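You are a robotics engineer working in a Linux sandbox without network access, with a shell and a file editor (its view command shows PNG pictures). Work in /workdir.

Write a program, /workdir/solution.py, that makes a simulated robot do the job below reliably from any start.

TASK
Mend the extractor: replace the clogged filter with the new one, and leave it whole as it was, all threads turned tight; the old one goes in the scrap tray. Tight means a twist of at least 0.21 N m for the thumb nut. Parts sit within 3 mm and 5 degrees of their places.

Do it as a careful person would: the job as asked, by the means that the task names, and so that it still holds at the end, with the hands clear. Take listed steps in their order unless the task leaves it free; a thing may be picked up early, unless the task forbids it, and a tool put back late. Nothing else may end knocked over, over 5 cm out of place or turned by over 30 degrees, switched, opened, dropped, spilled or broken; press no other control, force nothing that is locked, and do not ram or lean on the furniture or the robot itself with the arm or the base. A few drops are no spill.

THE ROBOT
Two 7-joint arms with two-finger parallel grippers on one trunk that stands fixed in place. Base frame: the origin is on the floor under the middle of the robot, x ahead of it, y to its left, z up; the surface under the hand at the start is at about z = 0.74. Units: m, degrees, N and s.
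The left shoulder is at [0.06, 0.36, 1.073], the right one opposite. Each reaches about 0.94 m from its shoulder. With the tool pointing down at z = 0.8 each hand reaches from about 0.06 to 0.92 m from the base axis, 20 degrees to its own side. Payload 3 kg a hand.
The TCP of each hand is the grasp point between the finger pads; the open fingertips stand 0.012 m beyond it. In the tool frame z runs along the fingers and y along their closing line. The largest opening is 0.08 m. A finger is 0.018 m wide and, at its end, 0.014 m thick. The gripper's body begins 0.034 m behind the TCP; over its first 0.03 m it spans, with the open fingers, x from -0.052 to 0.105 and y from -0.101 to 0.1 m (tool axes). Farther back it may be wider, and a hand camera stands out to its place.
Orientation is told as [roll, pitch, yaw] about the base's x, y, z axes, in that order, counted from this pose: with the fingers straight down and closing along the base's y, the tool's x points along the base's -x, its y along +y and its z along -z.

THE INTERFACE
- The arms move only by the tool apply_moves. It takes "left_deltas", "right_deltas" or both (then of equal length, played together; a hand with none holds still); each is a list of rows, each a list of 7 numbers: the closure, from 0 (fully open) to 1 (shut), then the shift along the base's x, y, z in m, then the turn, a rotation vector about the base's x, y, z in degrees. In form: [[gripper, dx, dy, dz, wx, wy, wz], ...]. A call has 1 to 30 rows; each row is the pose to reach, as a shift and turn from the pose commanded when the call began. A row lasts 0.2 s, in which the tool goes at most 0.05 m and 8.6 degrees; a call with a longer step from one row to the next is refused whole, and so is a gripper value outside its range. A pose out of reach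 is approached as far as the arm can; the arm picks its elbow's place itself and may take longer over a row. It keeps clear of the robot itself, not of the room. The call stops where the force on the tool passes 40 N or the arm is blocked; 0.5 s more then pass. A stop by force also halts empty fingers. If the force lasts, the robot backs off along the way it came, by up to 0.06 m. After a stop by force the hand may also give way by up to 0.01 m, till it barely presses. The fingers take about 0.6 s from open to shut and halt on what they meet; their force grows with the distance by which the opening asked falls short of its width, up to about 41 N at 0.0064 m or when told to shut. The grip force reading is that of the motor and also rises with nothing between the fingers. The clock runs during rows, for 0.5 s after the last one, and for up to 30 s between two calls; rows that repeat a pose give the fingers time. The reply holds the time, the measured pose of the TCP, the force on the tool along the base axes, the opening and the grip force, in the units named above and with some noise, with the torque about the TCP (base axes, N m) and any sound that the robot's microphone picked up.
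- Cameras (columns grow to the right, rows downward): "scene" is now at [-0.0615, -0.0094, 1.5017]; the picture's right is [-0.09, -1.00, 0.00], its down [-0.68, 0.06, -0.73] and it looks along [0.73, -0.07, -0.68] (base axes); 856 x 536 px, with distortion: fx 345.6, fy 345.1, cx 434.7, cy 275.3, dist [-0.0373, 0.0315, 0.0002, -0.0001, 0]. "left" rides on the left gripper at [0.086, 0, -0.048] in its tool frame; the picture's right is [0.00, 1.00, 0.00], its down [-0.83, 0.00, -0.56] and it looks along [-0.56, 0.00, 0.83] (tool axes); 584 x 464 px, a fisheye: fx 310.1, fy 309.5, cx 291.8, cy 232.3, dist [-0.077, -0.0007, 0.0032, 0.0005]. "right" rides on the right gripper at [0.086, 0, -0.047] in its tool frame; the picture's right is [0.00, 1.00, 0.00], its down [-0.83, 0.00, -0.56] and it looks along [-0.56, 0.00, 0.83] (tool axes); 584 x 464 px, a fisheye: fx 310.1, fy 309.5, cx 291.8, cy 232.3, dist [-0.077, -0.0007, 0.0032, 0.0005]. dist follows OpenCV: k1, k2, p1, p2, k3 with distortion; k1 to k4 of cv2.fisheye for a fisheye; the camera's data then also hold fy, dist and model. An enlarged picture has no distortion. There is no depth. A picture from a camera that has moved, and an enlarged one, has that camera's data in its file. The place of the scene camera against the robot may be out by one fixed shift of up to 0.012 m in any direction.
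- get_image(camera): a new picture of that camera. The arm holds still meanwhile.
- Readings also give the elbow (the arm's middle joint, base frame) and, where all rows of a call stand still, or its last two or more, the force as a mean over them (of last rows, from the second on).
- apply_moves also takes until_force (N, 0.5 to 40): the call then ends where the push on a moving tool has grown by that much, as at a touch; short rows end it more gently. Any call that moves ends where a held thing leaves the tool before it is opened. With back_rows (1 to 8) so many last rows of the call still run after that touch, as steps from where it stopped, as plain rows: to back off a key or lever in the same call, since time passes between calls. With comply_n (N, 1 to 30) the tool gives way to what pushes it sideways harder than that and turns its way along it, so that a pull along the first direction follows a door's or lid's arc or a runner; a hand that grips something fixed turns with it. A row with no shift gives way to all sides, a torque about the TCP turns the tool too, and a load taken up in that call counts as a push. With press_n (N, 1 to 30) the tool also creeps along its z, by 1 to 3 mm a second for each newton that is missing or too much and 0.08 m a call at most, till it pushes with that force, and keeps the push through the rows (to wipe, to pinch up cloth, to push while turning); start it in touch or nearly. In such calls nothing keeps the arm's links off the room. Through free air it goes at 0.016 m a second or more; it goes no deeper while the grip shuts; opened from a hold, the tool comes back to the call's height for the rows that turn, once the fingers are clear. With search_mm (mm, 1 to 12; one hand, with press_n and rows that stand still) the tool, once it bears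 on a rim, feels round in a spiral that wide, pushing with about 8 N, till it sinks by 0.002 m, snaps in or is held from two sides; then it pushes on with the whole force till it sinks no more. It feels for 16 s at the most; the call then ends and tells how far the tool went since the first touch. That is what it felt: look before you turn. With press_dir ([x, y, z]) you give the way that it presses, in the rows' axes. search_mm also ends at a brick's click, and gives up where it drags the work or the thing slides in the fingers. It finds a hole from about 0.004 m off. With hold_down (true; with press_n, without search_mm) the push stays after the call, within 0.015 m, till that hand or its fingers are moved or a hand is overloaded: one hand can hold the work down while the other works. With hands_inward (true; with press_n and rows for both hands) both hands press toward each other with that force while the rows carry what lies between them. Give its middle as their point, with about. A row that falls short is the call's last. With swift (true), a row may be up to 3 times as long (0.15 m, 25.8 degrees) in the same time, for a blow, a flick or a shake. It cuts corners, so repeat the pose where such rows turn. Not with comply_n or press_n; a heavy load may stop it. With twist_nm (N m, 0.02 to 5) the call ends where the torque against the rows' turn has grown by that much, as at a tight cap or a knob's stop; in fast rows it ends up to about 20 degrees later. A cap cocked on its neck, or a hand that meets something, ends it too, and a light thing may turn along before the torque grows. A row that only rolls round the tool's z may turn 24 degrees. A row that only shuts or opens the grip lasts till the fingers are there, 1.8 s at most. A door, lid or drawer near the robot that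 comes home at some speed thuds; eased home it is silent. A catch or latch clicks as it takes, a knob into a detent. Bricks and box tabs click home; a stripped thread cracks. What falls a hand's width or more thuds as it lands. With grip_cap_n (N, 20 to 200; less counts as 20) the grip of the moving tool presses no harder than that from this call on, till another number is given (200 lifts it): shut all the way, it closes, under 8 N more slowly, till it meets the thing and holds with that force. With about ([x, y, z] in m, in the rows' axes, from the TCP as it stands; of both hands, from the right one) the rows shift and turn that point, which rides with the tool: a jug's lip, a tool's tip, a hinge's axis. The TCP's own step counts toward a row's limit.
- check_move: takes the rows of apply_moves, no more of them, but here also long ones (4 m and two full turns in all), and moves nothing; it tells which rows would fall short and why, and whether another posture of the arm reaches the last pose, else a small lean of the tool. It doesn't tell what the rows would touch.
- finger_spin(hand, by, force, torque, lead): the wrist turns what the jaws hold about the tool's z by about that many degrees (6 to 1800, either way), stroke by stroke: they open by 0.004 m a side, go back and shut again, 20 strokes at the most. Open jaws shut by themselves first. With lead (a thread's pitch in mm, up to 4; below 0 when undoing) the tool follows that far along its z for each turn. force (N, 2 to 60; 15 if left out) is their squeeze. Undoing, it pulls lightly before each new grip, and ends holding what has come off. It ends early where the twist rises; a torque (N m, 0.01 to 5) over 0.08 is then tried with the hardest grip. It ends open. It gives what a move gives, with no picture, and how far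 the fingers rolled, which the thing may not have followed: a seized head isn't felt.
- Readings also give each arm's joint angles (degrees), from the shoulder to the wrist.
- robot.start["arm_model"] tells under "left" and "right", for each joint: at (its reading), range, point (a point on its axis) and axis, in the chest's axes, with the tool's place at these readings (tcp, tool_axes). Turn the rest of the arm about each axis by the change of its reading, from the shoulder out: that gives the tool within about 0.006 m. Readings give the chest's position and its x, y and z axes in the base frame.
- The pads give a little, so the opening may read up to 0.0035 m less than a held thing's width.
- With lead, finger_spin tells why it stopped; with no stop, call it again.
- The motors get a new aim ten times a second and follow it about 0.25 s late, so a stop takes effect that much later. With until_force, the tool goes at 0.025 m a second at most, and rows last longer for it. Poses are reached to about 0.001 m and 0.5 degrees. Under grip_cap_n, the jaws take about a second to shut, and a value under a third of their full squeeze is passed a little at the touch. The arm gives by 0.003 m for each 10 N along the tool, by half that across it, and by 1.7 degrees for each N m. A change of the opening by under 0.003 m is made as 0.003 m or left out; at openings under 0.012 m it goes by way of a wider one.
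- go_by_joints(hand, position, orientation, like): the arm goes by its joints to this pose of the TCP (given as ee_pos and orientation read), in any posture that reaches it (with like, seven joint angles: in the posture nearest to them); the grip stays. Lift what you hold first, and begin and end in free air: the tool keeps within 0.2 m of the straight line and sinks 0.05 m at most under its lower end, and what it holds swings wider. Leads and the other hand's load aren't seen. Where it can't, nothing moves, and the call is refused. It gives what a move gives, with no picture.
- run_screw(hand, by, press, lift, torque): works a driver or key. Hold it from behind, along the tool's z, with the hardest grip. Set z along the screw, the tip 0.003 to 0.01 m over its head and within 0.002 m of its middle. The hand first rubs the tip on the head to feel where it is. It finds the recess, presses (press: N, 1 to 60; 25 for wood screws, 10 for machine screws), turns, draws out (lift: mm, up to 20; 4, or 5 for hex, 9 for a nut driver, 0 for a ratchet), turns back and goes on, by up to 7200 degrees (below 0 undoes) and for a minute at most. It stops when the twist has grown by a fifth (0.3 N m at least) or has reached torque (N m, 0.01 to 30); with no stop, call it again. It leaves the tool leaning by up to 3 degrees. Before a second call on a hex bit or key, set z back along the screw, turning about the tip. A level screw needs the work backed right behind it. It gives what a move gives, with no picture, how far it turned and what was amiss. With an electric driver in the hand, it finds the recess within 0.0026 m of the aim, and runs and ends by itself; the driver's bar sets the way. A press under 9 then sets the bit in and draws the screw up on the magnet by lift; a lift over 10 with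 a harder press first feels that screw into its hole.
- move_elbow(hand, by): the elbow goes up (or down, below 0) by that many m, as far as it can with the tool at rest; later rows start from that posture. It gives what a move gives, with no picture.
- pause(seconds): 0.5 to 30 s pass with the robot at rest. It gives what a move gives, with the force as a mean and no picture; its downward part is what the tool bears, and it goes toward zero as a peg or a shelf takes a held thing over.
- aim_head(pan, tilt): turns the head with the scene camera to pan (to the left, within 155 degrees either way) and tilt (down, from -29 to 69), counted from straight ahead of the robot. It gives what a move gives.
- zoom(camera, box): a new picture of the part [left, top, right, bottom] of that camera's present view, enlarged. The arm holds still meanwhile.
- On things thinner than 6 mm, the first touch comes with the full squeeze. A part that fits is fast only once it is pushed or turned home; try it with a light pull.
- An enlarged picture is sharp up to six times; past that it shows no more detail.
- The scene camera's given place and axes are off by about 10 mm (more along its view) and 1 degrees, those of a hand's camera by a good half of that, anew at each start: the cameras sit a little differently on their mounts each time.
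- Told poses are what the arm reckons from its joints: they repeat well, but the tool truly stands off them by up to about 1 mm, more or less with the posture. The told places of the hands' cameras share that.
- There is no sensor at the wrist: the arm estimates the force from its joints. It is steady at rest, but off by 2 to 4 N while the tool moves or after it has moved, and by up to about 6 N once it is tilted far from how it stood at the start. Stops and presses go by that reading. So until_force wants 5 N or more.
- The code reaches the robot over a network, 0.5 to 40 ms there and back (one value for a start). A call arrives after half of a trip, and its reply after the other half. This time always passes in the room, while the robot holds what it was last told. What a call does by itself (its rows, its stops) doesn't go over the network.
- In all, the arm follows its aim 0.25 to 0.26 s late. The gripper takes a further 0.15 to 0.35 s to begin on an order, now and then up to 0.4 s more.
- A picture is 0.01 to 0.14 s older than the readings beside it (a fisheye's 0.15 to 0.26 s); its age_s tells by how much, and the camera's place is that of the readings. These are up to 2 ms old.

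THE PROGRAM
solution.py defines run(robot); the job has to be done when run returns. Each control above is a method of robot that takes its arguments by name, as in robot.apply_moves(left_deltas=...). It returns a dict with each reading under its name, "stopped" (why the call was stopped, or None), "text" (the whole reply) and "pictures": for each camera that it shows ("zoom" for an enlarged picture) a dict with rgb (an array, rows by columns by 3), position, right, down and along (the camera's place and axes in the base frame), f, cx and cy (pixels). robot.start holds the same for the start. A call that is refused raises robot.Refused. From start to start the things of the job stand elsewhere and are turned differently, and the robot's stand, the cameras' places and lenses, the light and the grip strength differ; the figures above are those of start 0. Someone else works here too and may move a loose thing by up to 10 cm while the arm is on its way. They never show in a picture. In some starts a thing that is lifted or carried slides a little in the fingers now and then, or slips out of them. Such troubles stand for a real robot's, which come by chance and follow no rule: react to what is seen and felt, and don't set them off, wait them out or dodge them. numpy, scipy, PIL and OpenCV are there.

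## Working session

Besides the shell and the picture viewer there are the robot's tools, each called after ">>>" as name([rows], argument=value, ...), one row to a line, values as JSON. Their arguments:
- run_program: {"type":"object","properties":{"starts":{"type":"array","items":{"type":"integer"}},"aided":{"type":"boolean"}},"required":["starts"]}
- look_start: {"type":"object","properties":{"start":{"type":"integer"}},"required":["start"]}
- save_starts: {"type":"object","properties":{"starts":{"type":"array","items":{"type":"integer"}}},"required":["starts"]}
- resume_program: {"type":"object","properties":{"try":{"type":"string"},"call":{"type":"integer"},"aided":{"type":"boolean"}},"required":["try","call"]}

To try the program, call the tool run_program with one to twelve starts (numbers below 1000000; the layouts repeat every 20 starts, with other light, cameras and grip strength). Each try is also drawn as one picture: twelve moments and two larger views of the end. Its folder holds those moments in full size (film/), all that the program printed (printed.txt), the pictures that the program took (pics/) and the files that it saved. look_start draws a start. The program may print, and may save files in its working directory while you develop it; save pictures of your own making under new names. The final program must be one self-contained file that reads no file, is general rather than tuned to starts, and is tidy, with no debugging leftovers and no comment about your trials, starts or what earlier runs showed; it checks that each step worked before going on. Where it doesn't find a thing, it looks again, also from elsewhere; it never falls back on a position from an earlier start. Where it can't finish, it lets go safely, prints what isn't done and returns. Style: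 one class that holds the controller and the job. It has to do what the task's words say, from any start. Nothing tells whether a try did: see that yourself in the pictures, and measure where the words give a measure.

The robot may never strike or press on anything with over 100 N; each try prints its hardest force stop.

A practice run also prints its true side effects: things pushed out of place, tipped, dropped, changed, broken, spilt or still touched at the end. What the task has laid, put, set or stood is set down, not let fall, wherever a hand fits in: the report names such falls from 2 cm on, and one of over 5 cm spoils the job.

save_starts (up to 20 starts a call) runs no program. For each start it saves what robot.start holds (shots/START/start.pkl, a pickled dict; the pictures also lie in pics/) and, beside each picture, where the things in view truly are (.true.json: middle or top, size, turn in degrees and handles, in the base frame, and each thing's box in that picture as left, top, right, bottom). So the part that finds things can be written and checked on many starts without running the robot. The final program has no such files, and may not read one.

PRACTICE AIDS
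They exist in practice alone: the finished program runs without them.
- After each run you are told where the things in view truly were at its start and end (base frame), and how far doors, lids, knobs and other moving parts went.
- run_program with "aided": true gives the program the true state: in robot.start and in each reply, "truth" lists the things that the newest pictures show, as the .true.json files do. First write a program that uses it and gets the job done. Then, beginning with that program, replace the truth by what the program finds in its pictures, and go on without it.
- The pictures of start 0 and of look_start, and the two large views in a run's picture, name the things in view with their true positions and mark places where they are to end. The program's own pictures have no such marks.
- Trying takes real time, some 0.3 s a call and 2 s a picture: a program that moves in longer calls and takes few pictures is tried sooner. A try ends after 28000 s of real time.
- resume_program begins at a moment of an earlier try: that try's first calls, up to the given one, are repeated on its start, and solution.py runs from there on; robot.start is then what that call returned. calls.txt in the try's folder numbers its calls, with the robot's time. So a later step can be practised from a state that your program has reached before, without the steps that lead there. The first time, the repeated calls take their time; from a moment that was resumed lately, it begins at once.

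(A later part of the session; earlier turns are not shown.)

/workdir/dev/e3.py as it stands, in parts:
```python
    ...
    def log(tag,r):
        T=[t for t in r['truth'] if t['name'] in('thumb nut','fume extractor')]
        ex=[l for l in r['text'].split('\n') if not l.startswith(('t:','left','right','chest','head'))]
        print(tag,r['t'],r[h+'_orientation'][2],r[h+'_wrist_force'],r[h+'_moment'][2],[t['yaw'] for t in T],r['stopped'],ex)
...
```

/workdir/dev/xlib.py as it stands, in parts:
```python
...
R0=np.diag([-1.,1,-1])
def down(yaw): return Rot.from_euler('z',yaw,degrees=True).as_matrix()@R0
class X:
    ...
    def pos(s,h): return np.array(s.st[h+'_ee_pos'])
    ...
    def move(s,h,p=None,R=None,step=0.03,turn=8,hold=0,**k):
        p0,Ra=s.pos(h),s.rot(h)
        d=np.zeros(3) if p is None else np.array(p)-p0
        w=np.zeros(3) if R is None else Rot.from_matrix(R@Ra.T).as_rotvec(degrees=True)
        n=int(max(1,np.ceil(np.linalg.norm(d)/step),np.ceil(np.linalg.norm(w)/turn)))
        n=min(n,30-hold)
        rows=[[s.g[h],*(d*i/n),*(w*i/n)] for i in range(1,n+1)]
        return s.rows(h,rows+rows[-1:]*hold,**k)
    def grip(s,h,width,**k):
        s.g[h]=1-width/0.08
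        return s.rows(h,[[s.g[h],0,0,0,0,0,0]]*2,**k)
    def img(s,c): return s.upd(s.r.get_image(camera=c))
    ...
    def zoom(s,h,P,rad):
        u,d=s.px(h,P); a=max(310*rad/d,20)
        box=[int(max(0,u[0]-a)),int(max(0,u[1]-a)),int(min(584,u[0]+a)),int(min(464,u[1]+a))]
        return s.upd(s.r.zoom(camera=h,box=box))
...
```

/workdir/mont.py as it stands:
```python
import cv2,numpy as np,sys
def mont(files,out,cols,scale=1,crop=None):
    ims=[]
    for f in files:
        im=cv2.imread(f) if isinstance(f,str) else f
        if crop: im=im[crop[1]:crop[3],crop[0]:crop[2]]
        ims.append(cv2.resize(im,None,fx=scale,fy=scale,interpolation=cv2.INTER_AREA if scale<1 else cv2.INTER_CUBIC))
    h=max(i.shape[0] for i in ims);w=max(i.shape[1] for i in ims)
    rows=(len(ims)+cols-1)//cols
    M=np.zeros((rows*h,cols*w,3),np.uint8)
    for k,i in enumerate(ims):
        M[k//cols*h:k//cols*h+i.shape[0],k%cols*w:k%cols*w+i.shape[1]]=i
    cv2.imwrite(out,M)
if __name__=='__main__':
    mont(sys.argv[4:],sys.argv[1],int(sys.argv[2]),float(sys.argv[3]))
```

View /workdir/pics/m1.png

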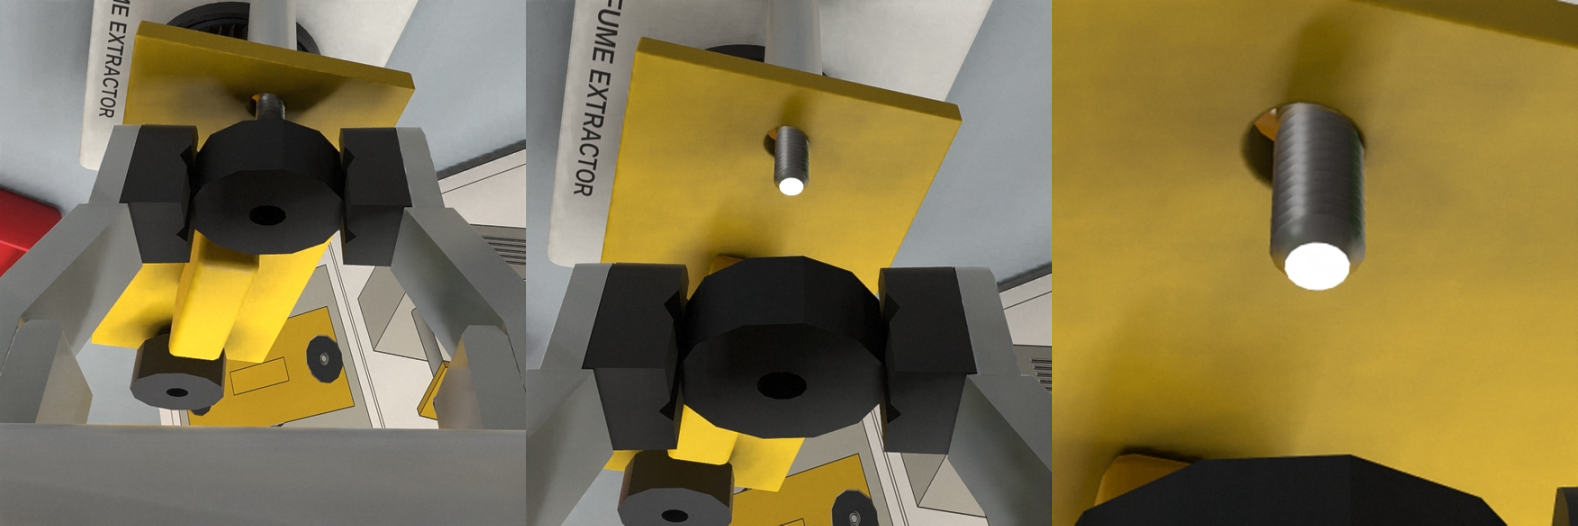

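>>> resume_program(try="003_start3", call=11, aided=true)

```text
start 3: the program ran to its end; ended at 52 s after 54 calls; force stops 0; side effects: fx nut0 is still touched; picture: runs/005_start3/film.png
truly, at the start (base frame, m): fume extractor middle [0.639, 0.093, 0.802], turned -95.0 degrees; new filter middle [0.619, 0.333, 0.775], turned 31.0 degrees; filter cover middle [0.639, 0.093, 0.86], turned -95.0 degrees; thumb nut middle [0.643, 0.148, 0.861], turned -95.0 degrees; thumb nut middle [0.635, 0.038, 0.861], turned -95.0 degrees; clogged filter middle [0.639, 0.093, 0.818], turned -95.0 degrees; scrap tray inside top [0.636, -0.172, 0.744], turned -84.0 degrees; scrap tray middle [0.636, -0.172, 0.755], turned -84.0 degrees; spares tray middle [0.641, 0.312, 0.744], turned -82.0 degrees
truly, at the end (base frame, m): fume extractor middle [0.642, 0.092, 0.802], turned -92.0 degrees; new filter middle [0.619, 0.333, 0.775], turned 31.0 degrees; filter cover middle [0.642, 0.092, 0.86], turned -92.0 degrees; thumb nut middle [0.644, 0.147, 0.861], turned -135.0 degrees; thumb nut middle [0.64, 0.037, 0.861], turned -92.0 degrees; clogged filter middle [0.643, 0.092, 0.818], turned -92.0 degrees; scrap tray inside top [0.636, -0.172, 0.744], turned -84.0 degrees; spares tray middle [0.641, 0.312, 0.744], turned -82.0 degrees; fume extractor leaflet middle [0.92, 0.038, 0.873], turned -106.0 degrees; scrap tray middle [0.636, -0.172, 0.755], turned -84.0 degrees; yellow t-shirt middle [0.749, 0.567, 0.772], its own corners (two of the hem, then the upper outer ends) [[0.744, 0.646, 0.741], [0.753, 0.574, 0.741], [0.651, 0.518, 0.741], [0.826, 0.622, 0.741]], the middle of its top edge [0.727, 0.483, 0.745], 20% lying open
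None []
do 25.9 -93.2 [-0.4, -1.4, 1.1] 0.13 [-95.0, -108.0, -95.0] None []
do 26.6 -95.4 [3.2, -0.8, 0.4] 0.1 [-95.0, -110.0, -95.0] None []
do 27.4 -97.2 [1.7, 0.0, 0.2] 0.14 [-95.0, -112.0, -95.0] None []
do 28.1 -99.1 [2.2, -0.6, 0.1] 0.17 [-95.0, -114.0, -95.0] None []
do 28.8 -101.1 [0.9, -0.4, 0.2] 0.12 [-95.0, -116.0, -95.0] None []
do 29.5 -103.1 [-1.5, -0.9, 1.6] 0.13 [-95.0, -118.0, -95.0] None []
do 30.2 -105.0 [3.6, -1.7, -0.1] 0.18 [-95.0, -120.0, -95.0] None []
do 31.0 -107.2 [-2.0, 2.0, 2.5] 0.28 [-95.0, -122.0, -95.0] None []
do 31.7 -109.0 [-0.2, 0.4, 2.1] 0.23 [-95.0, -123.0, -95.0] None []
do 32.4 -111.0 [-0.9, 1.3, 2.2] 0.28 [-95.0, -125.0, -95.0] None []
press 33.1 -111.3 [-0.8, 1.2, 7.6] 0.15 [-95.0, -125.0, -95.0] None []
do 33.9 -112.8 [-4.0, 1.2, 8.9] 0.14 [-95.0, -127.0, -95.0] None []
do 34.6 -114.9 [-4.9, 1.5, 10.2] 0.24 [-95.0, -128.0, -95.0] None []
do 35.3 -116.9 [-1.9, 1.7, 7.9] 0.18 [-95.0, -130.0, -95.0] None []
do 36.0 -118.7 [-0.1, -0.4, 6.5] 0.28 [-95.0, -132.0, -95.0] None []
do 36.7 -120.9 [-3.9, 1.7, 8.6] 0.43 [-95.0, -134.0, -95.0] None []
do 37.5 -122.8 [-3.2, 0.3, 9.3] 0.41 [-95.0, -135.0, -95.0] None []
do 38.2 -124.5 [-2.3, 1.0, 8.7] 0.43 [-95.0, -137.0, -95.0] None []
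do 38.9 -126.9 [-0.6, 0.0, 8.4] 0.48 [-95.0, -139.0, -95.0] None []
do 39.6 -128.8 [-3.7, 1.2, 10.3] 0.64 [-95.0, -140.0, -95.0] None []
do 40.3 -130.5 [-2.3, 1.3, 8.9] 0.62 [-95.0, -142.0, -95.0] None []
do 41.1 -132.8 [-1.9, -0.7, 7.0] 0.54 [-95.0, -143.0, -95.0] None []
do 41.8 -134.4 [-5.1, 0.2, 15.4] 0.53 [-95.0, -145.0, -95.0] None []
unpress 42.5 -135.0 [-0.7, 0.8, 2.4] 0.42 [-96.0, -145.0, -96.0] None []
open 43.6 -135.5 [0.5, 0.0, -0.3] -0.06 [-96.0, -145.0, -96.0] None []
shut 44.8 -135.4 [1.6, -0.7, -0.3] 0.03 [-96.0, -145.0, -96.0] None []
undo 45.5 -134.0 [2.8, -1.1, -0.9] -0.22 [-96.0, -145.0, -96.0] None []
undo 46.2 -132.2 [0.4, 0.3, 1.4] -0.3 [-95.0, -145.0, -95.0] None []
undo 46.9 -130.2 [0.5, 0.8, 1.5] -0.44 [-95.0, -145.0, -95.0] None []
undo 47.7 -128.4 [2.9, 0.2, 0.7] -0.41 [-95.0, -144.0, -95.0] None []
undo 48.5 -126.3 [-0.2, 0.5, 1.5] -0.51 [-95.0, -144.0, -95.0] None []
undo 49.2 -124.5 [-3.8, 1.5, 2.0] -0.53 [-95.0, -142.0, -95.0] None []
undo 49.9 -122.6 [-2.4, 0.0, 0.6] -0.55 [-94.0, -141.0, -94.0] None []
undo 50.7 -120.5 [-3.4, 1.5, 0.1] -0.53 [-93.0, -139.0, -93.0] None []
undo 51.5 -118.4 [-2.9, 0.0, 1.0] -0.4 [-92.0, -137.0, -92.0] None []
undo 52.2 -116.4 [-2.0, -1.2, -0.2] -0.38 [-92.0, -135.0, -92.0] None []
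```

```bash
cd /workdir; d=$(ls -d runs/* | tail -1); head -30 $d/printed.txt | sed "s/, /,/g"
```

```text
grip 11.6 -79.6 [-2.5,-0.9,1.6] 0.04 [-95.0,-95.0,-95.0] None []
undo 12.6 -49.6 [-1.5,1.7,0.1] 0.01 [-95.0,-65.0,-95.0] None []
rest 13.6 -49.6 [-1.5,1.2,0.0] 0.01 [-95.0,-65.0,-95.0] None []
rest 14.6 -49.6 [-1.4,1.2,0.1] 0.0 [-95.0,-65.0,-95.0] None []
rest 15.6 -49.6 [-1.4,1.3,0.1] 0.0 [-95.0,-65.0,-95.0] None []
do 16.5 -67.5 [-3.1,1.6,1.8] 0.02 [-95.0,-83.0,-95.0] None []
do 17.2 -69.6 [-1.9,1.1,1.1] 0.07 [-95.0,-85.0,-95.0] None []
do 18.0 -71.4 [-1.4,0.7,2.1] 0.05 [-95.0,-86.0,-95.0] None []
do 18.7 -73.3 [-2.3,0.3,1.0] -0.01 [-95.0,-88.0,-95.0] None []
do 19.4 -75.6 [-2.2,-0.3,1.0] -0.03 [-95.0,-91.0,-95.0] None []
do 20.1 -77.6 [-3.0,0.3,0.9] 0.0 [-95.0,-93.0,-95.0] None []
do 20.9 -79.4 [-2.8,1.0,1.5] 0.07 [-95.0,-94.0,-95.0] None []
do 21.6 -81.2 [-1.2,1.1,1.6] 0.09 [-95.0,-96.0,-95.0] None []
do 22.3 -83.2 [-2.0,0.9,1.9] 0.07 [-95.0,-98.0,-95.0] None []
do 23.0 -85.4 [-1.1,0.3,1.2] 0.05 [-95.0,-100.0,-95.0] None []
do 23.7 -87.3 [2.3,0.2,-0.8] -0.01 [-95.0,-102.0,-95.0] None []
do 24.5 -89.4 [1.4,-0.6,0.1] -0.01 [-95.0,-104.0,-95.0] None []
do 25.2 -91.3 [0.0,-0.2,-0.3] 0.1 [-95.0,-106.0,-95.0] None []
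do 25.9 -93.2 [-0.4,-1.4,1.1] 0.13 [-95.0,-108.0,-95.0] None []
do 26.6 -95.4 [3.2,-0.8,0.4] 0.1 [-95.0,-110.0,-95.0] None []
do 27.4 -97.2 [1.7,0.0,0.2] 0.14 [-95.0,-112.0,-95.0] None []
do 28.1 -99.1 [2.2,-0.6,0.1] 0.17 [-95.0,-114.0,-95.0] None []
do 28.8 -101.1 [0.9,-0.4,0.2] 0.12 [-95.0,-116.0,-95.0] None []
do 29.5 -103.1 [-1.5,-0.9,1.6] 0.13 [-95.0,-118.0,-95.0] None []
do 30.2 -105.0 [3.6,-1.7,-0.1] 0.18 [-95.0,-120.0,-95.0] None []
do 31.0 -107.2 [-2.0,2.0,2.5] 0.28 [-95.0,-122.0,-95.0] None []
do 31.7 -109.0 [-0.2,0.4,2.1] 0.23 [-95.0,-123.0,-95.0] None []
do 32.4 -111.0 [-0.9,1.3,2.2] 0.28 [-95.0,-125.0,-95.0] None []
press 33.1 -111.3 [-0.8,1.2,7.6] 0.15 [-95.0,-125.0,-95.0] None []
do 33.9 -112.8 [-4.0,1.2,8.9] 0.14 [-95.0,-127.0,-95.0] None []
```

```bash
cd /workdir; cat > dev/e4.py <<'E'
def run(robot):
    x=X(robot); LOG=[]
    up=x.upd
    def upd(r):
        up(r); LOG.append(dict(tag=x.tag,**r)); return r
    x.upd=upd; x.tag='rest'
    try: body(x,robot)
    finally: pickle.dump(LOG,open('log.pkl','wb'))
def body(x,robot):
    ds={h:np.array([0.30,s*0.38,1.12])-x.pos(h) for h,s in(('left',1),('right',-1))}
    n=12
    x.upd(robot.apply_moves(**{h+'_deltas':[[0,*map(float,d*i/n),0,0,0] for i in range(1,n+1)] for h,d in ds.items()}))
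    x.upd(robot.aim_head(pan=0,tilt=48))
    x.tag='scene'; x.img('scene'); x.upd(robot.zoom(camera='scene',box=[210,150,660,430]))
    e=x.truth['fume extractor']; c=np.array(e['centre']); c[2]=0.853
    h='left'
    az=np.degrees(np.arctan2(c[1]-0.36,c[0]-0.06))
    x.tag='calib'
    for yaw,hh,back,tilt in((0,0.16,0.05,0),(-60,0.10,0.0,0),(0,0.07,0.03,20),(60,0.10,0.0,0)):
        R=Rot.from_euler('z',az+yaw,degrees=True).as_matrix()@Rot.from_euler('y',-tilt,degrees=True).as_matrix()@R0
        u=np.array([np.cos(np.radians(az+yaw)),np.sin(np.radians(az+yaw)),0])
        x.move(h,c+[0,0,hh]-back*u,R,step=0.04,hold=1)
        if yaw==0 and tilt==0: x.img(h)
        x.zoom(h,np.array(x.truth['filter cover']['centre']),0.085)
    x.tag='approach'
    f=np.array(x.truth['new filter']['centre']); f[2]=0.805
    x.move(h,f+[0,0,0.13],down(0),step=0.04,hold=1); x.img(h)
    f=np.array(x.truth['new filter']['centre']); f[2]=0.805
    x.move(h,f+[0,0,0.07],down(0),step=0.04,hold=1); x.zoom(h,f,0.06)
    f=np.array(x.truth['new filter']['centre']); f[2]=0.805
    x.move(h,f+[0,0,0.06],down(-70),step=0.04)
    x.move(h,f+[0,0,-0.012],None,step=0.015)
    x.tag='grip'
    x.grip(h,0); x.img(h)
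    x.tag='carry'
    x.move(h,f+[0,0,0.08]); x.zoom(h,x.pos(h),0.05)
    for i in range(10):
        x.move(h,f+[-0.15*((i+1)%2),0,0.08],step=0.02)
    x.img(h)
    x.tag='down'
    x.move(h,f+[0,0,0.0]); x.move(h,f+[0,0,-0.02],step=0.002,until_force=6); 
    x.grip(h,0.08); x.move(h,f+[0,0,0.1])
E
cat dev/xlib.py dev/e4.py > solution.py
```

```text
(no output)
```

>>> run_program(starts=[100,101,104,106,107,109,111,113,114,118], aided=true)

```text
start 100: the program ran to its end; ended at 52 s after 38 calls; force stops 0; side effects: none; picture: runs/006_start100/film.png
truly, at the start (base frame, m): fume extractor middle [0.768, 0.025, 0.802], turned -118.0 degrees; new filter middle [0.684, 0.224, 0.775], turned 39.0 degrees; filter cover middle [0.768, 0.025, 0.86], turned -118.0 degrees; thumb nut middle [0.794, 0.073, 0.861], turned -118.0 degrees; thumb nut middle [0.742, -0.024, 0.861], turned -118.0 degrees; clogged filter middle [0.768, 0.025, 0.818], turned -118.0 degrees; scrap tray inside top [0.672, -0.216, 0.744], turned -77.0 degrees; scrap tray middle [0.672, -0.216, 0.755], turned -77.0 degrees; spares tray middle [0.708, 0.232, 0.744], turned -82.0 degrees
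truly, at the end (base frame, m): fume extractor middle [0.768, 0.025, 0.802], turned -118.0 degrees; new filter middle [0.584, 0.219, 0.774], turned 34.0 degrees; filter cover middle [0.768, 0.025, 0.86], turned -118.0 degrees; thumb nut middle [0.794, 0.073, 0.861], turned -118.0 degrees; thumb nut middle [0.742, -0.024, 0.861], turned -118.0 degrees; clogged filter middle [0.768, 0.025, 0.818], turned -118.0 degrees; scrap tray inside top [0.672, -0.216, 0.744], turned -77.0 degrees; spares tray middle [0.708, 0.232, 0.744], turned -82.0 degrees; yellow t-shirt middle [0.849, 0.517, 0.772], its own corners (two of the hem, then the upper outer ends) [[0.844, 0.596, 0.741], [0.853, 0.524, 0.741], [0.751, 0.468, 0.741], [0.926, 0.572, 0.741]], the middle of its top edge [0.827, 0.434, 0.745], 20% lying open; fume extractor leaflet middle [1.043, -0.021, 0.873], turned -75.0 degrees

start 101: the program ran to its end; ended at 53 s after 38 calls; force stops 0; side effects: none; picture: runs/006_start101/film.png
truly, at the start (base frame, m): fume extractor middle [0.754, 0.101, 0.802], turned -130.0 degrees; new filter middle [0.739, 0.312, 0.775], turned 130.0 degrees; filter cover middle [0.754, 0.101, 0.86], turned -130.0 degrees; thumb nut middle [0.789, 0.143, 0.861], turned -130.0 degrees; thumb nut middle [0.719, 0.059, 0.861], turned -130.0 degrees; clogged filter middle [0.754, 0.101, 0.818], turned -130.0 degrees; scrap tray inside top [0.659, -0.114, 0.744], turned -91.0 degrees; scrap tray middle [0.659, -0.114, 0.755], turned -91.0 degrees; spares tray middle [0.745, 0.364, 0.744], turned -64.0 degrees
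truly, at the end (base frame, m): fume extractor middle [0.754, 0.101, 0.802], turned -130.0 degrees; new filter middle [0.74, 0.312, 0.775], turned 130.0 degrees; filter cover middle [0.754, 0.101, 0.86], turned -130.0 degrees; thumb nut middle [0.789, 0.143, 0.861], turned -130.0 degrees; thumb nut middle [0.719, 0.059, 0.861], turned -130.0 degrees; clogged filter middle [0.754, 0.101, 0.818], turned -130.0 degrees; scrap tray inside top [0.659, -0.114, 0.744], turned -91.0 degrees; spares tray middle [0.745, 0.364, 0.744], turned -64.0 degrees; fume extractor leaflet middle [1.026, 0.165, 0.873], turned -83.0 degrees; yellow t-shirt middle [0.849, 0.617, 0.772], its own corners (two of the hem, then the upper outer ends) [[0.844, 0.696, 0.741], [0.853, 0.624, 0.741], [0.751, 0.568, 0.741], [0.926, 0.672, 0.741]], the middle of its top edge [0.827, 0.534, 0.745], 20% lying open

start 104: the program ran to its end; ended at 53 s after 38 calls; force stops 0; side effects: none; picture: runs/006_start104/film.png
truly, at the start (base frame, m): fume extractor middle [0.607, -0.007, 0.802], turned -39.0 degrees; new filter middle [0.674, 0.2, 0.775], turned 41.0 degrees; filter cover middle [0.607, -0.007, 0.86], turned -39.0 degrees; thumb nut middle [0.564, 0.027, 0.861], turned -39.0 degrees; thumb nut middle [0.65, -0.042, 0.861], turned -39.0 degrees; clogged filter middle [0.607, -0.007, 0.818], turned -39.0 degrees; scrap tray inside top [0.738, -0.221, 0.744], turned -91.0 degrees; scrap tray middle [0.738, -0.221, 0.755], turned -91.0 degrees; spares tray middle [0.689, 0.216, 0.744], turned -72.0 degrees
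truly, at the end (base frame, m): fume extractor middle [0.607, -0.007, 0.802], turned -39.0 degrees; new filter middle [0.674, 0.199, 0.775], turned 41.0 degrees; filter cover middle [0.607, -0.007, 0.86], turned -39.0 degrees; thumb nut middle [0.564, 0.027, 0.861], turned -39.0 degrees; thumb nut middle [0.65, -0.042, 0.861], turned -39.0 degrees; clogged filter middle [0.607, -0.007, 0.818], turned -39.0 degrees; scrap tray inside top [0.738, -0.221, 0.744], turned -91.0 degrees; spares tray middle [0.689, 0.216, 0.744], turned -72.0 degrees; fume extractor leaflet middle [1.004, 0.033, 0.873], turned -103.0 degrees; yellow t-shirt middle [0.849, 0.517, 0.772], its own corners (two of the hem, then the upper outer ends) [[0.844, 0.596, 0.741], [0.853, 0.524, 0.741], [0.751, 0.468, 0.741], [0.926, 0.572, 0.741]], the middle of its top edge [0.827, 0.434, 0.745], 20% lying open

start 106: the program ran to its end; ended at 53 s after 38 calls; force stops 0; side effects: none; picture: runs/006_start106/film.png
truly, at the start (base frame, m): fume extractor middle [0.672, -0.105, 0.802], turned -157.0 degrees; new filter middle [0.739, 0.101, 0.775], turned -139.0 degrees; filter cover middle [0.672, -0.105, 0.86], turned -157.0 degrees; thumb nut middle [0.723, -0.084, 0.861], turned -157.0 degrees; thumb nut middle [0.622, -0.127, 0.861], turned -157.0 degrees; clogged filter middle [0.672, -0.105, 0.818], turned -157.0 degrees; scrap tray inside top [0.777, -0.351, 0.744], turned -117.0 degrees
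truly, at the end (base frame, m): fume extractor middle [0.672, -0.105, 0.802], turned -157.0 degrees; new filter middle [0.739, 0.101, 0.775], turned -139.0 degrees; filter cover middle [0.672, -0.105, 0.86], turned -157.0 degrees; thumb nut middle [0.723, -0.084, 0.861], turned -157.0 degrees; thumb nut middle [0.622, -0.127, 0.861], turned -157.0 degrees; clogged filter middle [0.672, -0.105, 0.818], turned -157.0 degrees; scrap tray inside top [0.777, -0.351, 0.744], turned -117.0 degrees; spares tray middle [0.771, 0.128, 0.744], turned -82.0 degrees; yellow t-shirt middle [0.899, 0.417, 0.772], its own corners (two of the hem, then the upper outer ends) [[0.895, 0.496, 0.741], [0.903, 0.424, 0.741], [0.801, 0.368, 0.741], [0.976, 0.472, 0.741]], the middle of its top edge [0.877, 0.333, 0.745], 20% lying open; fume extractor leaflet middle [1.095, -0.049, 0.873], turned -79.0 degrees

start 107: the program ran to its end; ended at 51 s after 38 calls; force stops 0; side effects: none; picture: runs/006_start107/film.png
truly, at the start (base frame, m): fume extractor middle [0.562, 0.086, 0.802], turned -111.0 degrees; new filter middle [0.554, 0.249, 0.775], turned -34.0 degrees; filter cover middle [0.562, 0.086, 0.86], turned -111.0 degrees; thumb nut middle [0.582, 0.138, 0.861], turned -111.0 degrees; thumb nut middle [0.543, 0.035, 0.861], turned -111.0 degrees; clogged filter middle [0.562, 0.086, 0.818], turned -111.0 degrees; scrap tray inside top [0.648, -0.195, 0.744], turned -96.0 degrees; scrap tray middle [0.648, -0.195, 0.755], turned -96.0 degrees; spares tray middle [0.59, 0.285, 0.744], turned -90.0 degrees; yellow t-shirt middle [0.749, 0.567, 0.772], its own corners (two of the hem, then the upper outer ends) [[0.744, 0.646, 0.741], [0.753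, 0.574, 0.741], [0.651, 0.518, 0.741], [0.826, 0.622, 0.741]], the middle of its top edge [0.727, 0.483, 0.745], 20% lying open; fume extractor leaflet middle [0.902, 0.073, 0.873], turned -73.0 degrees
truly, at the end (base frame, m): fume extractor middle [0.562, 0.086, 0.802], turned -111.0 degrees; new filter middle [0.555, 0.249, 0.775], turned -34.0 degrees; filter cover middle [0.562, 0.086, 0.86], turned -111.0 degrees; thumb nut middle [0.582, 0.138, 0.861], turned -111.0 degrees; thumb nut middle [0.543, 0.035, 0.861], turned -111.0 degrees; clogged filter middle [0.562, 0.086, 0.818], turned -111.0 degrees; scrap tray inside top [0.648, -0.195, 0.744], turned -96.0 degrees; spares tray middle [0.59, 0.285, 0.744], turned -90.0 degrees; fume extractor leaflet middle [0.902, 0.073, 0.873], turned -73.0 degrees; yellow t-shirt middle [0.749, 0.567, 0.772], its own corners (two of the hem, then the upper outer ends) [[0.744, 0.646, 0.741], [0.753, 0.574, 0.741], [0.651, 0.518, 0.741], [0.826, 0.622, 0.741]], the middle of its top edge [0.727, 0.483, 0.745], 20% lying open

start 109: the program ran to its end; ended at 53 s after 38 calls; force stops 0; side effects: none; picture: runs/006_start109/film.png
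truly, at the start (base frame, m): fume extractor middle [0.588, -0.118, 0.802], turned -93.0 degrees; new filter middle [0.659, 0.174, 0.775], turned -60.0 degrees; filter cover middle [0.588, -0.118, 0.86], turned -93.0 degrees; thumb nut middle [0.591, -0.063, 0.861], turned -93.0 degrees; thumb nut middle [0.586, -0.173, 0.861], turned -93.0 degrees; clogged filter middle [0.588, -0.118, 0.818], turned -93.0 degrees; scrap tray inside top [0.701, -0.315, 0.744], turned -69.0 degrees; scrap tray middle [0.701, -0.315, 0.755], turned -69.0 degrees; spares tray middle [0.681, 0.13, 0.744], turned -66.0 degrees
truly, at the end (base frame, m): fume extractor middle [0.588, -0.118, 0.802], turned -93.0 degrees; new filter middle [0.659, 0.173, 0.775], turned -59.0 degrees; filter cover middle [0.588, -0.118, 0.86], turned -93.0 degrees; thumb nut middle [0.591, -0.063, 0.861], turned -93.0 degrees; thumb nut middle [0.586, -0.173, 0.861], turned -93.0 degrees; clogged filter middle [0.588, -0.118, 0.818], turned -93.0 degrees; scrap tray inside top [0.701, -0.315, 0.744], turned -69.0 degrees; spares tray middle [0.681, 0.13, 0.744], turned -66.0 degrees; yellow t-shirt middle [0.799, 0.417, 0.772], its own corners (two of the hem, then the upper outer ends) [[0.794, 0.496, 0.741], [0.803, 0.424, 0.741], [0.701, 0.368, 0.741], [0.876, 0.472, 0.741]], the middle of its top edge [0.777, 0.333, 0.745], 20% lying open; fume extractor leaflet middle [0.984, -0.079, 0.873], turned -81.0 degrees

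start 111: the program ran to its end; ended at 52 s after 38 calls; force stops 0; side effects: none; picture: runs/006_start111/film.png
truly, at the start (base frame, m): fume extractor middle [0.785, 0.125, 0.802], turned -88.0 degrees; new filter middle [0.644, 0.334, 0.775], turned 13.0 degrees; filter cover middle [0.785, 0.125, 0.86], turned -88.0 degrees; thumb nut middle [0.783, 0.18, 0.861], turned -88.0 degrees; thumb nut middle [0.786, 0.07, 0.861], turned -88.0 degrees; clogged filter middle [0.785, 0.125, 0.818], turned -88.0 degrees; scrap tray inside top [0.731, -0.131, 0.744], turned -97.0 degrees; scrap tray middle [0.731, -0.131, 0.755], turned -97.0 degrees; spares tray middle [0.652, 0.356, 0.744], turned -84.0 degrees
truly, at the end (base frame, m): fume extractor middle [0.785, 0.125, 0.802], turned -88.0 degrees; new filter middle [0.549, 0.331, 0.777], turned -8.0 degrees; filter cover middle [0.785, 0.125, 0.86], turned -88.0 degrees; thumb nut middle [0.783, 0.18, 0.861], turned -88.0 degrees; thumb nut middle [0.786, 0.07, 0.861], turned -88.0 degrees; clogged filter middle [0.785, 0.125, 0.818], turned -88.0 degrees; scrap tray inside top [0.731, -0.131, 0.744], turned -97.0 degrees; spares tray middle [0.652, 0.356, 0.744], turned -84.0 degrees; yellow t-shirt middle [0.849, 0.617, 0.772], its own corners (two of the hem, then the upper outer ends) [[0.845, 0.696, 0.741], [0.853, 0.624, 0.741], [0.751, 0.568, 0.741], [0.926, 0.672, 0.741]], the middle of its top edge [0.827, 0.533, 0.745], 20% lying open; fume extractor leaflet middle [0.99, 0.073, 0.873], turned -82.0 degrees

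start 113: the program ran to its end; ended at 52 s after 38 calls; force stops 1, the hardest at 40 N; side effects: none; picture: runs/006_start113/film.png
truly, at the start (base frame, m): fume extractor middle [0.451, 0.011, 0.802], turned -28.0 degrees; new filter middle [0.515, 0.312, 0.775], turned -91.0 degrees; filter cover middle [0.451, 0.011, 0.86], turned -28.0 degrees; thumb nut middle [0.403, 0.037, 0.861], turned -28.0 degrees; thumb nut middle [0.5, -0.014, 0.861], turned -28.0 degrees; clogged filter middle [0.451, 0.011, 0.818], turned -28.0 degrees; scrap tray inside top [0.596, -0.181, 0.744], turned -117.0 degrees; spares tray middle [0.55, 0.27, 0.744], turned -120.0 degrees; scrap tray middle [0.596, -0.181, 0.755], turned -117.0 degrees; fume extractor leaflet middle [0.854, 0.112, 0.873], turned -85.0 degrees
truly, at the end (base frame, m): fume extractor middle [0.451, 0.011, 0.802], turned -28.0 degrees; new filter middle [0.483, 0.303, 0.777], turned -85.0 degrees; filter cover middle [0.451, 0.011, 0.86], turned -28.0 degrees; thumb nut middle [0.403, 0.037, 0.861], turned -28.0 degrees; thumb nut middle [0.5, -0.014, 0.861], turned -28.0 degrees; clogged filter middle [0.451, 0.011, 0.818], turned -28.0 degrees; scrap tray inside top [0.596, -0.181, 0.744], turned -117.0 degrees; spares tray middle [0.55, 0.27, 0.744], turned -120.0 degrees; yellow t-shirt middle [0.699, 0.567, 0.772], its own corners (two of the hem, then the upper outer ends) [[0.695, 0.646, 0.741], [0.703, 0.574, 0.741], [0.601, 0.518, 0.741], [0.776, 0.622, 0.741]], the middle of its top edge [0.677, 0.483, 0.745], 20% lying open; fume extractor leaflet middle [0.854, 0.112, 0.873], turned -85.0 degrees

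start 114: the program ran to its end; ended at 52 s after 38 calls; force stops 0; side effects: none; picture: runs/006_start114/film.png
truly, at the start (base frame, m): fume extractor middle [0.699, 0.099, 0.802], turned -77.0 degrees; new filter middle [0.63, 0.307, 0.775], turned 159.0 degrees; filter cover middle [0.699, 0.099, 0.86], turned -77.0 degrees; thumb nut middle [0.686, 0.153, 0.861], turned -77.0 degrees; thumb nut middle [0.711, 0.045, 0.861], turned -77.0 degrees; clogged filter middle [0.699, 0.099, 0.818], turned -77.0 degrees; scrap tray inside top [0.652, -0.179, 0.744], turned -87.0 degrees; scrap tray middle [0.652, -0.179, 0.755], turned -87.0 degrees; spares tray middle [0.648, 0.309, 0.744], turned -92.0 degrees
truly, at the end (base frame, m): fume extractor middle [0.699, 0.099, 0.802], turned -77.0 degrees; new filter middle [0.63, 0.307, 0.775], turned 159.0 degrees; filter cover middle [0.699, 0.099, 0.86], turned -77.0 degrees; thumb nut middle [0.686, 0.153, 0.861], turned -77.0 degrees; thumb nut middle [0.711, 0.045, 0.861], turned -77.0 degrees; clogged filter middle [0.699, 0.099, 0.818], turned -77.0 degrees; scrap tray inside top [0.652, -0.179, 0.744], turned -87.0 degrees; spares tray middle [0.648, 0.309, 0.744], turned -92.0 degrees; yellow t-shirt middle [0.749, 0.567, 0.772], its own corners (two of the hem, then the upper outer ends) [[0.744, 0.646, 0.741], [0.753, 0.574, 0.741], [0.651, 0.518, 0.741], [0.826, 0.622, 0.741]], the middle of its top edge [0.727, 0.483, 0.745], 20% lying open; fume extractor leaflet middle [0.905, 0.063, 0.873], turned -90.0 degrees

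start 118: the program ran to its end; ended at 52 s after 38 calls; force stops 1, the hardest at 40 N; side effects: none; picture: runs/006_start118/film.png
truly, at the start (base frame, m): fume extractor middle [0.743, -0.003, 0.802], turned -83.0 degrees; new filter middle [0.644, 0.185, 0.775], turned -89.0 degrees; filter cover middle [0.743, -0.003, 0.86], turned -83.0 degrees; thumb nut middle [0.737, 0.051, 0.861], turned -83.0 degrees; thumb nut middle [0.75, -0.058, 0.861], turned -83.0 degrees; clogged filter middle [0.743, -0.003, 0.818], turned -83.0 degrees; scrap tray inside top [0.704, -0.3, 0.744], turned -99.0 degrees; spares tray middle [0.599, 0.184, 0.744], turned -89.0 degrees; yellow t-shirt middle [0.799, 0.467, 0.772], its own corners (two of the hem, then the upper outer ends) [[0.795, 0.546, 0.741], [0.803, 0.474, 0.741], [0.701, 0.418, 0.741], [0.876, 0.522, 0.741]], the middle of its top edge [0.777, 0.383, 0.745], 20% lying open; scrap tray middle [0.704, -0.3, 0.755], turned -99.0 degrees
truly, at the end (base frame, m): fume extractor middle [0.743, -0.003, 0.802], turned -83.0 degrees; new filter middle [0.643, 0.185, 0.775], turned -82.0 degrees; filter cover middle [0.743, -0.003, 0.86], turned -83.0 degrees; thumb nut middle [0.737, 0.051, 0.861], turned -83.0 degrees; thumb nut middle [0.75, -0.058, 0.861], turned -83.0 degrees; clogged filter middle [0.743, -0.003, 0.818], turned -83.0 degrees; scrap tray inside top [0.704, -0.3, 0.744], turned -99.0 degrees; spares tray middle [0.598, 0.184, 0.744], turned -89.0 degrees; yellow t-shirt middle [0.799, 0.467, 0.772], its own corners (two of the hem, then the upper outer ends) [[0.795, 0.546, 0.741], [0.803, 0.474, 0.741], [0.701, 0.418, 0.741], [0.876, 0.522, 0.741]], the middle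 of its top edge [0.777, 0.383, 0.745], 20% lying open; fume extractor leaflet middle [0.978, -0.081, 0.873], turned -108.0 degrees
```

```bash
cd /workdir; cat > dev/a4.py <<'E'
import pickle,glob,numpy as np,sys
for f in sorted(glob.glob('runs/*/log.pkl')):
    L=pickle.load(open(f,'rb')); print('==',f,L[-1].get('t'))
    last={}; rel0=None
    for i,r in enumerate(L):
        ex=[l for l in r['text'].split('\n') if not l.startswith(('t:','left','right','chest','head')) and 'times' not in l and l]
        if r['stopped'] or ex: print('  ',i,r['tag'],r.get('t'),r['stopped'],ex if not r['stopped'] else '')
        for t in r.get('truth',[]):
            if 'centre' not in t or t['name']=='thumb nut': continue
            c=np.array(t['centre'])
            if t['name']=='new filter' and r['tag'] in('carry','down'):
                if 'left_ee_pos' in r and r['tag']=='carry':
                    rel=np.r_[(c-r['left_ee_pos'])*1000,t['tilt']]
                    if rel0 is None or np.abs(rel-rel0).max()>1.5: print('  rel',i,r['t'],rel.round(0),r['left_gripper_width'],r['left_grip_force']); rel0=rel
                continue
            if t['name'] in last and np.abs(c-last[t['name']]).max()>0.0025: print('  moved',i,r['tag'],r.get('t'),t['name'],(c-last[t['name']]).round(3),r.get('left_ee_pos'))
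            last[t['name']]=c
E
python3 dev/a4.py
```

```text
== runs/006_start100/log.pkl 51.7
   2 scene None None ['taken']
   5 calib None None ['taken']
   14 approach None None ['taken']
   20 grip None None ['taken']
  rel 21 25.0 [ -0.  -1. -18.   0.] 0.0552 37.2
   28 carry 37.2 stopped in row 6 (left hand): the held thing left the tool; the commanded pose is now the measured one 
  rel 28 37.2 [ -50.   -4. -111.   10.] 0.0002 0.1
  rel 29 38.9 [  50.   -6. -111.   10.] 0.0 27.6
  rel 30 41.0 [-101.   -5. -112.   10.] 0.0 27.6
  rel 31 43.1 [  50.   -5. -111.   10.] 0.0 27.4
  rel 32 45.2 [-100.   -6. -111.   10.] 0.0 28.2
   33 carry None None ['taken']
== runs/006_start101/log.pkl 53.2
   2 scene None None ['taken']
   5 calib None None ['taken']
   14 approach None None ['taken']
   20 grip None None ['taken']
  rel 21 25.5 [  1.   0. -18.   0.] 0.0551 41.2
   33 carry None None ['taken']
   35 down 50.7 stopped in row 9 (left hand): the force on the tool changed by as much as was asked; the commanded pose now lies on the row's line, as far along as the tool got 
== runs/006_start104/log.pkl 53.0
   2 scene None None ['taken']
   5 calib None None ['taken']
   14 approach None None ['taken']
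   20 grip None None ['taken']
  rel 21 25.2 [  1.  -0. -18.   0.] 0.0552 42.5
   33 carry None None ['taken']
   35 down 50.3 stopped in row 9 (left hand): the force on the tool changed by as much as was asked; the commanded pose now lies on the row's line, as far along as the tool got 
== runs/006_start106/log.pkl 52.6
   2 scene None None ['taken']
   5 calib None None ['taken']
   14 approach None None ['taken']
   20 grip None None ['taken']
  rel 21 25.5 [  0.  -0. -17.   0.] 0.0552 42.4
   33 carry None None ['taken']
   35 down 49.9 stopped in row 8 (left hand): the force on the tool changed by as much as was asked; the commanded pose now lies on the row's line, as far along as the tool got 
== runs/006_start107/log.pkl 50.5
   2 scene None None ['taken']
   5 calib None None ['taken']
   14 approach None None ['taken']
   20 grip None None ['taken']
  rel 21 23.5 [  0.  -0. -18.   0.] 0.0544 39.9
   33 carry None None ['taken']
   35 down 47.9 stopped in row 8 (left hand): the force on the tool changed by as much as was asked; the commanded pose now lies on the row's line, as far along as the tool got 
== runs/006_start109/log.pkl 53.0
   2 scene None None ['taken']
   5 calib None None ['taken']
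   14 approach None None ['taken']
   20 grip None None ['taken']
  rel 21 25.5 [  0.  -0. -18.   0.] 0.0543 47.3
   33 carry None None ['taken']
   35 down 50.4 stopped in row 9 (left hand): the force on the tool changed by as much as was asked; the commanded pose now lies on the row's line, as far along as the tool got 
== runs/006_start111/log.pkl 51.6
   2 scene None None ['taken']
   5 calib None None ['taken']
   14 approach None None ['taken']
   20 grip None None ['taken']
  rel 21 24.8 [ -0.  -1. -18.   0.] 0.0549 38.5
   29 carry 39.1 stopped in row 6 (left hand): the held thing left the tool; the commanded pose is now the measured one 
  rel 29 39.1 [  31.   -0. -109.    5.] 0.0 0.1
  rel 30 40.6 [ -65.    0. -107.    5.] 0.0 29.5
  rel 31 42.7 [  86.   -0. -109.    5.] 0.0 29.1
  rel 32 44.8 [ -65.    0. -107.    5.] 0.0 29.1
   33 carry None None ['taken']
== runs/006_start113/log.pkl 52.0
   2 scene None None ['taken']
   5 calib None None ['taken']
   14 approach None None ['taken']
   20 grip None None ['taken']
  rel 21 25.1 [ -0.  -0. -18.   0.] 0.0553 42.9
   30 carry 42.4 stopped in row 8 (left hand): the held thing left the tool; the commanded pose is now the measured one 
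  rel 30 42.4 [ -19.   -3. -108.    5.] 0.0413 0.1
  rel 31 44.5 [ 131.   -3. -108.    5.] 0.0 31.8
  rel 32 46.6 [ -19.   -3. -108.    5.] 0.0 32.2
   33 carry None None ['taken']
   34 down 48.0 stopped in row 3 (left hand): the force on the tool passed its limit at 40 N (the readings are from after the stop); the commanded pose is now the measured one 
   35 down 49.1 stopped in row 3 (left hand): the force on the tool changed by as much as was asked; the commanded pose now lies on the row's line, as far along as the tool got 
   36 down 50.8 None ['stops so far: 1, the hardest at 40 N']
   37 down 52.0 None ['stops so far: 1, the hardest at 40 N']
== runs/006_start114/log.pkl 52.3
   2 scene None None ['taken']
   5 calib None None ['taken']
   14 approach None None ['taken']
   20 grip None None ['taken']
  rel 21 24.9 [ -0.  -0. -18.   0.] 0.055 48.0
   33 carry None None ['taken']
   35 down 49.7 stopped in row 9 (left hand): the force on the tool changed by as much as was asked; the commanded pose now lies on the row's line, as far along as the tool got 
== runs/006_start118/log.pkl 52.1
   2 scene None None ['taken']
   5 calib None None ['taken']
   14 approach None None ['taken']
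   20 grip None None ['taken']
   21 carry 25.5 stopped in row 4 (left hand): the held thing left the tool; the commanded pose is now the measured one 
  rel 21 25.5 [  -0.    0. -111.    0.] 0.0449 0.0
  rel 23 27.7 [ 149.   -0. -110.    0.] 0.0 31.1
  rel 24 29.8 [  -1.    0. -110.    0.] 0.0 31.7
  rel 25 32.0 [ 149.    0. -110.    0.] 0.0 32.0
  rel 26 34.1 [  -1.    0. -109.    0.] 0.0 31.7
  rel 27 36.3 [ 149.   -1. -110.    0.] 0.0 31.8
  rel 28 38.4 [  -1.    0. -110.    0.] 0.0 31.6
  rel 29 40.6 [ 149.   -0. -110.    0.] 0.0 31.7
  rel 30 42.7 [  -1.    0. -110.    0.] 0.0 31.2
  rel 31 44.9 [ 149.   -0. -110.    0.] 0.0 31.7
  rel 32 47.0 [  -0.    0. -110.    0.] 0.0 32.1
   33 carry None None ['taken']
   34 down 48.4 stopped in row 3 (left hand): the force on the tool passed its limit at 40 N (the readings are from after the stop); the commanded pose is now the measured one 
   35 down 49.4 stopped in row 3 (left hand): the force on the tool changed by as much as was asked; the commanded pose now lies on the row's line, as far along as the tool got 
   36 down 51.0 None ['stops so far: 1, the hardest at 40 N']
   37 down 52.1 None ['stops so far: 1, the hardest at 40 N']
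```

```bash
cd /workdir; python3 -c "
from mont import *
import pickle
L=pickle.load(open('runs/006_start100/log.pkl','rb'))
ims=[p['rgb'][:,:,::-1].copy() for r in L for p in r['pictures'].values()]
print([i.shape for i in ims])
mont(ims[2:],'pics/m1.png',4,0.75)
L=pickle.load(open('runs/006_start113/log.pkl','rb'))
ims2=[p['rgb'][:,:,::-1].copy() for r in L for p in r['pictures'].values()]
mont(ims[:2]+ims2[:2],'pics/m2.png',2,0.9)
"
```

```text
[(536, 856, 3), (537, 856, 3), (464, 584, 3), (584, 584, 3), (584, 584, 3), (584, 584, 3), (584, 584, 3), (464, 584, 3), (584, 584, 3), (464, 584, 3), (584, 584, 3), (464, 584, 3)]
```

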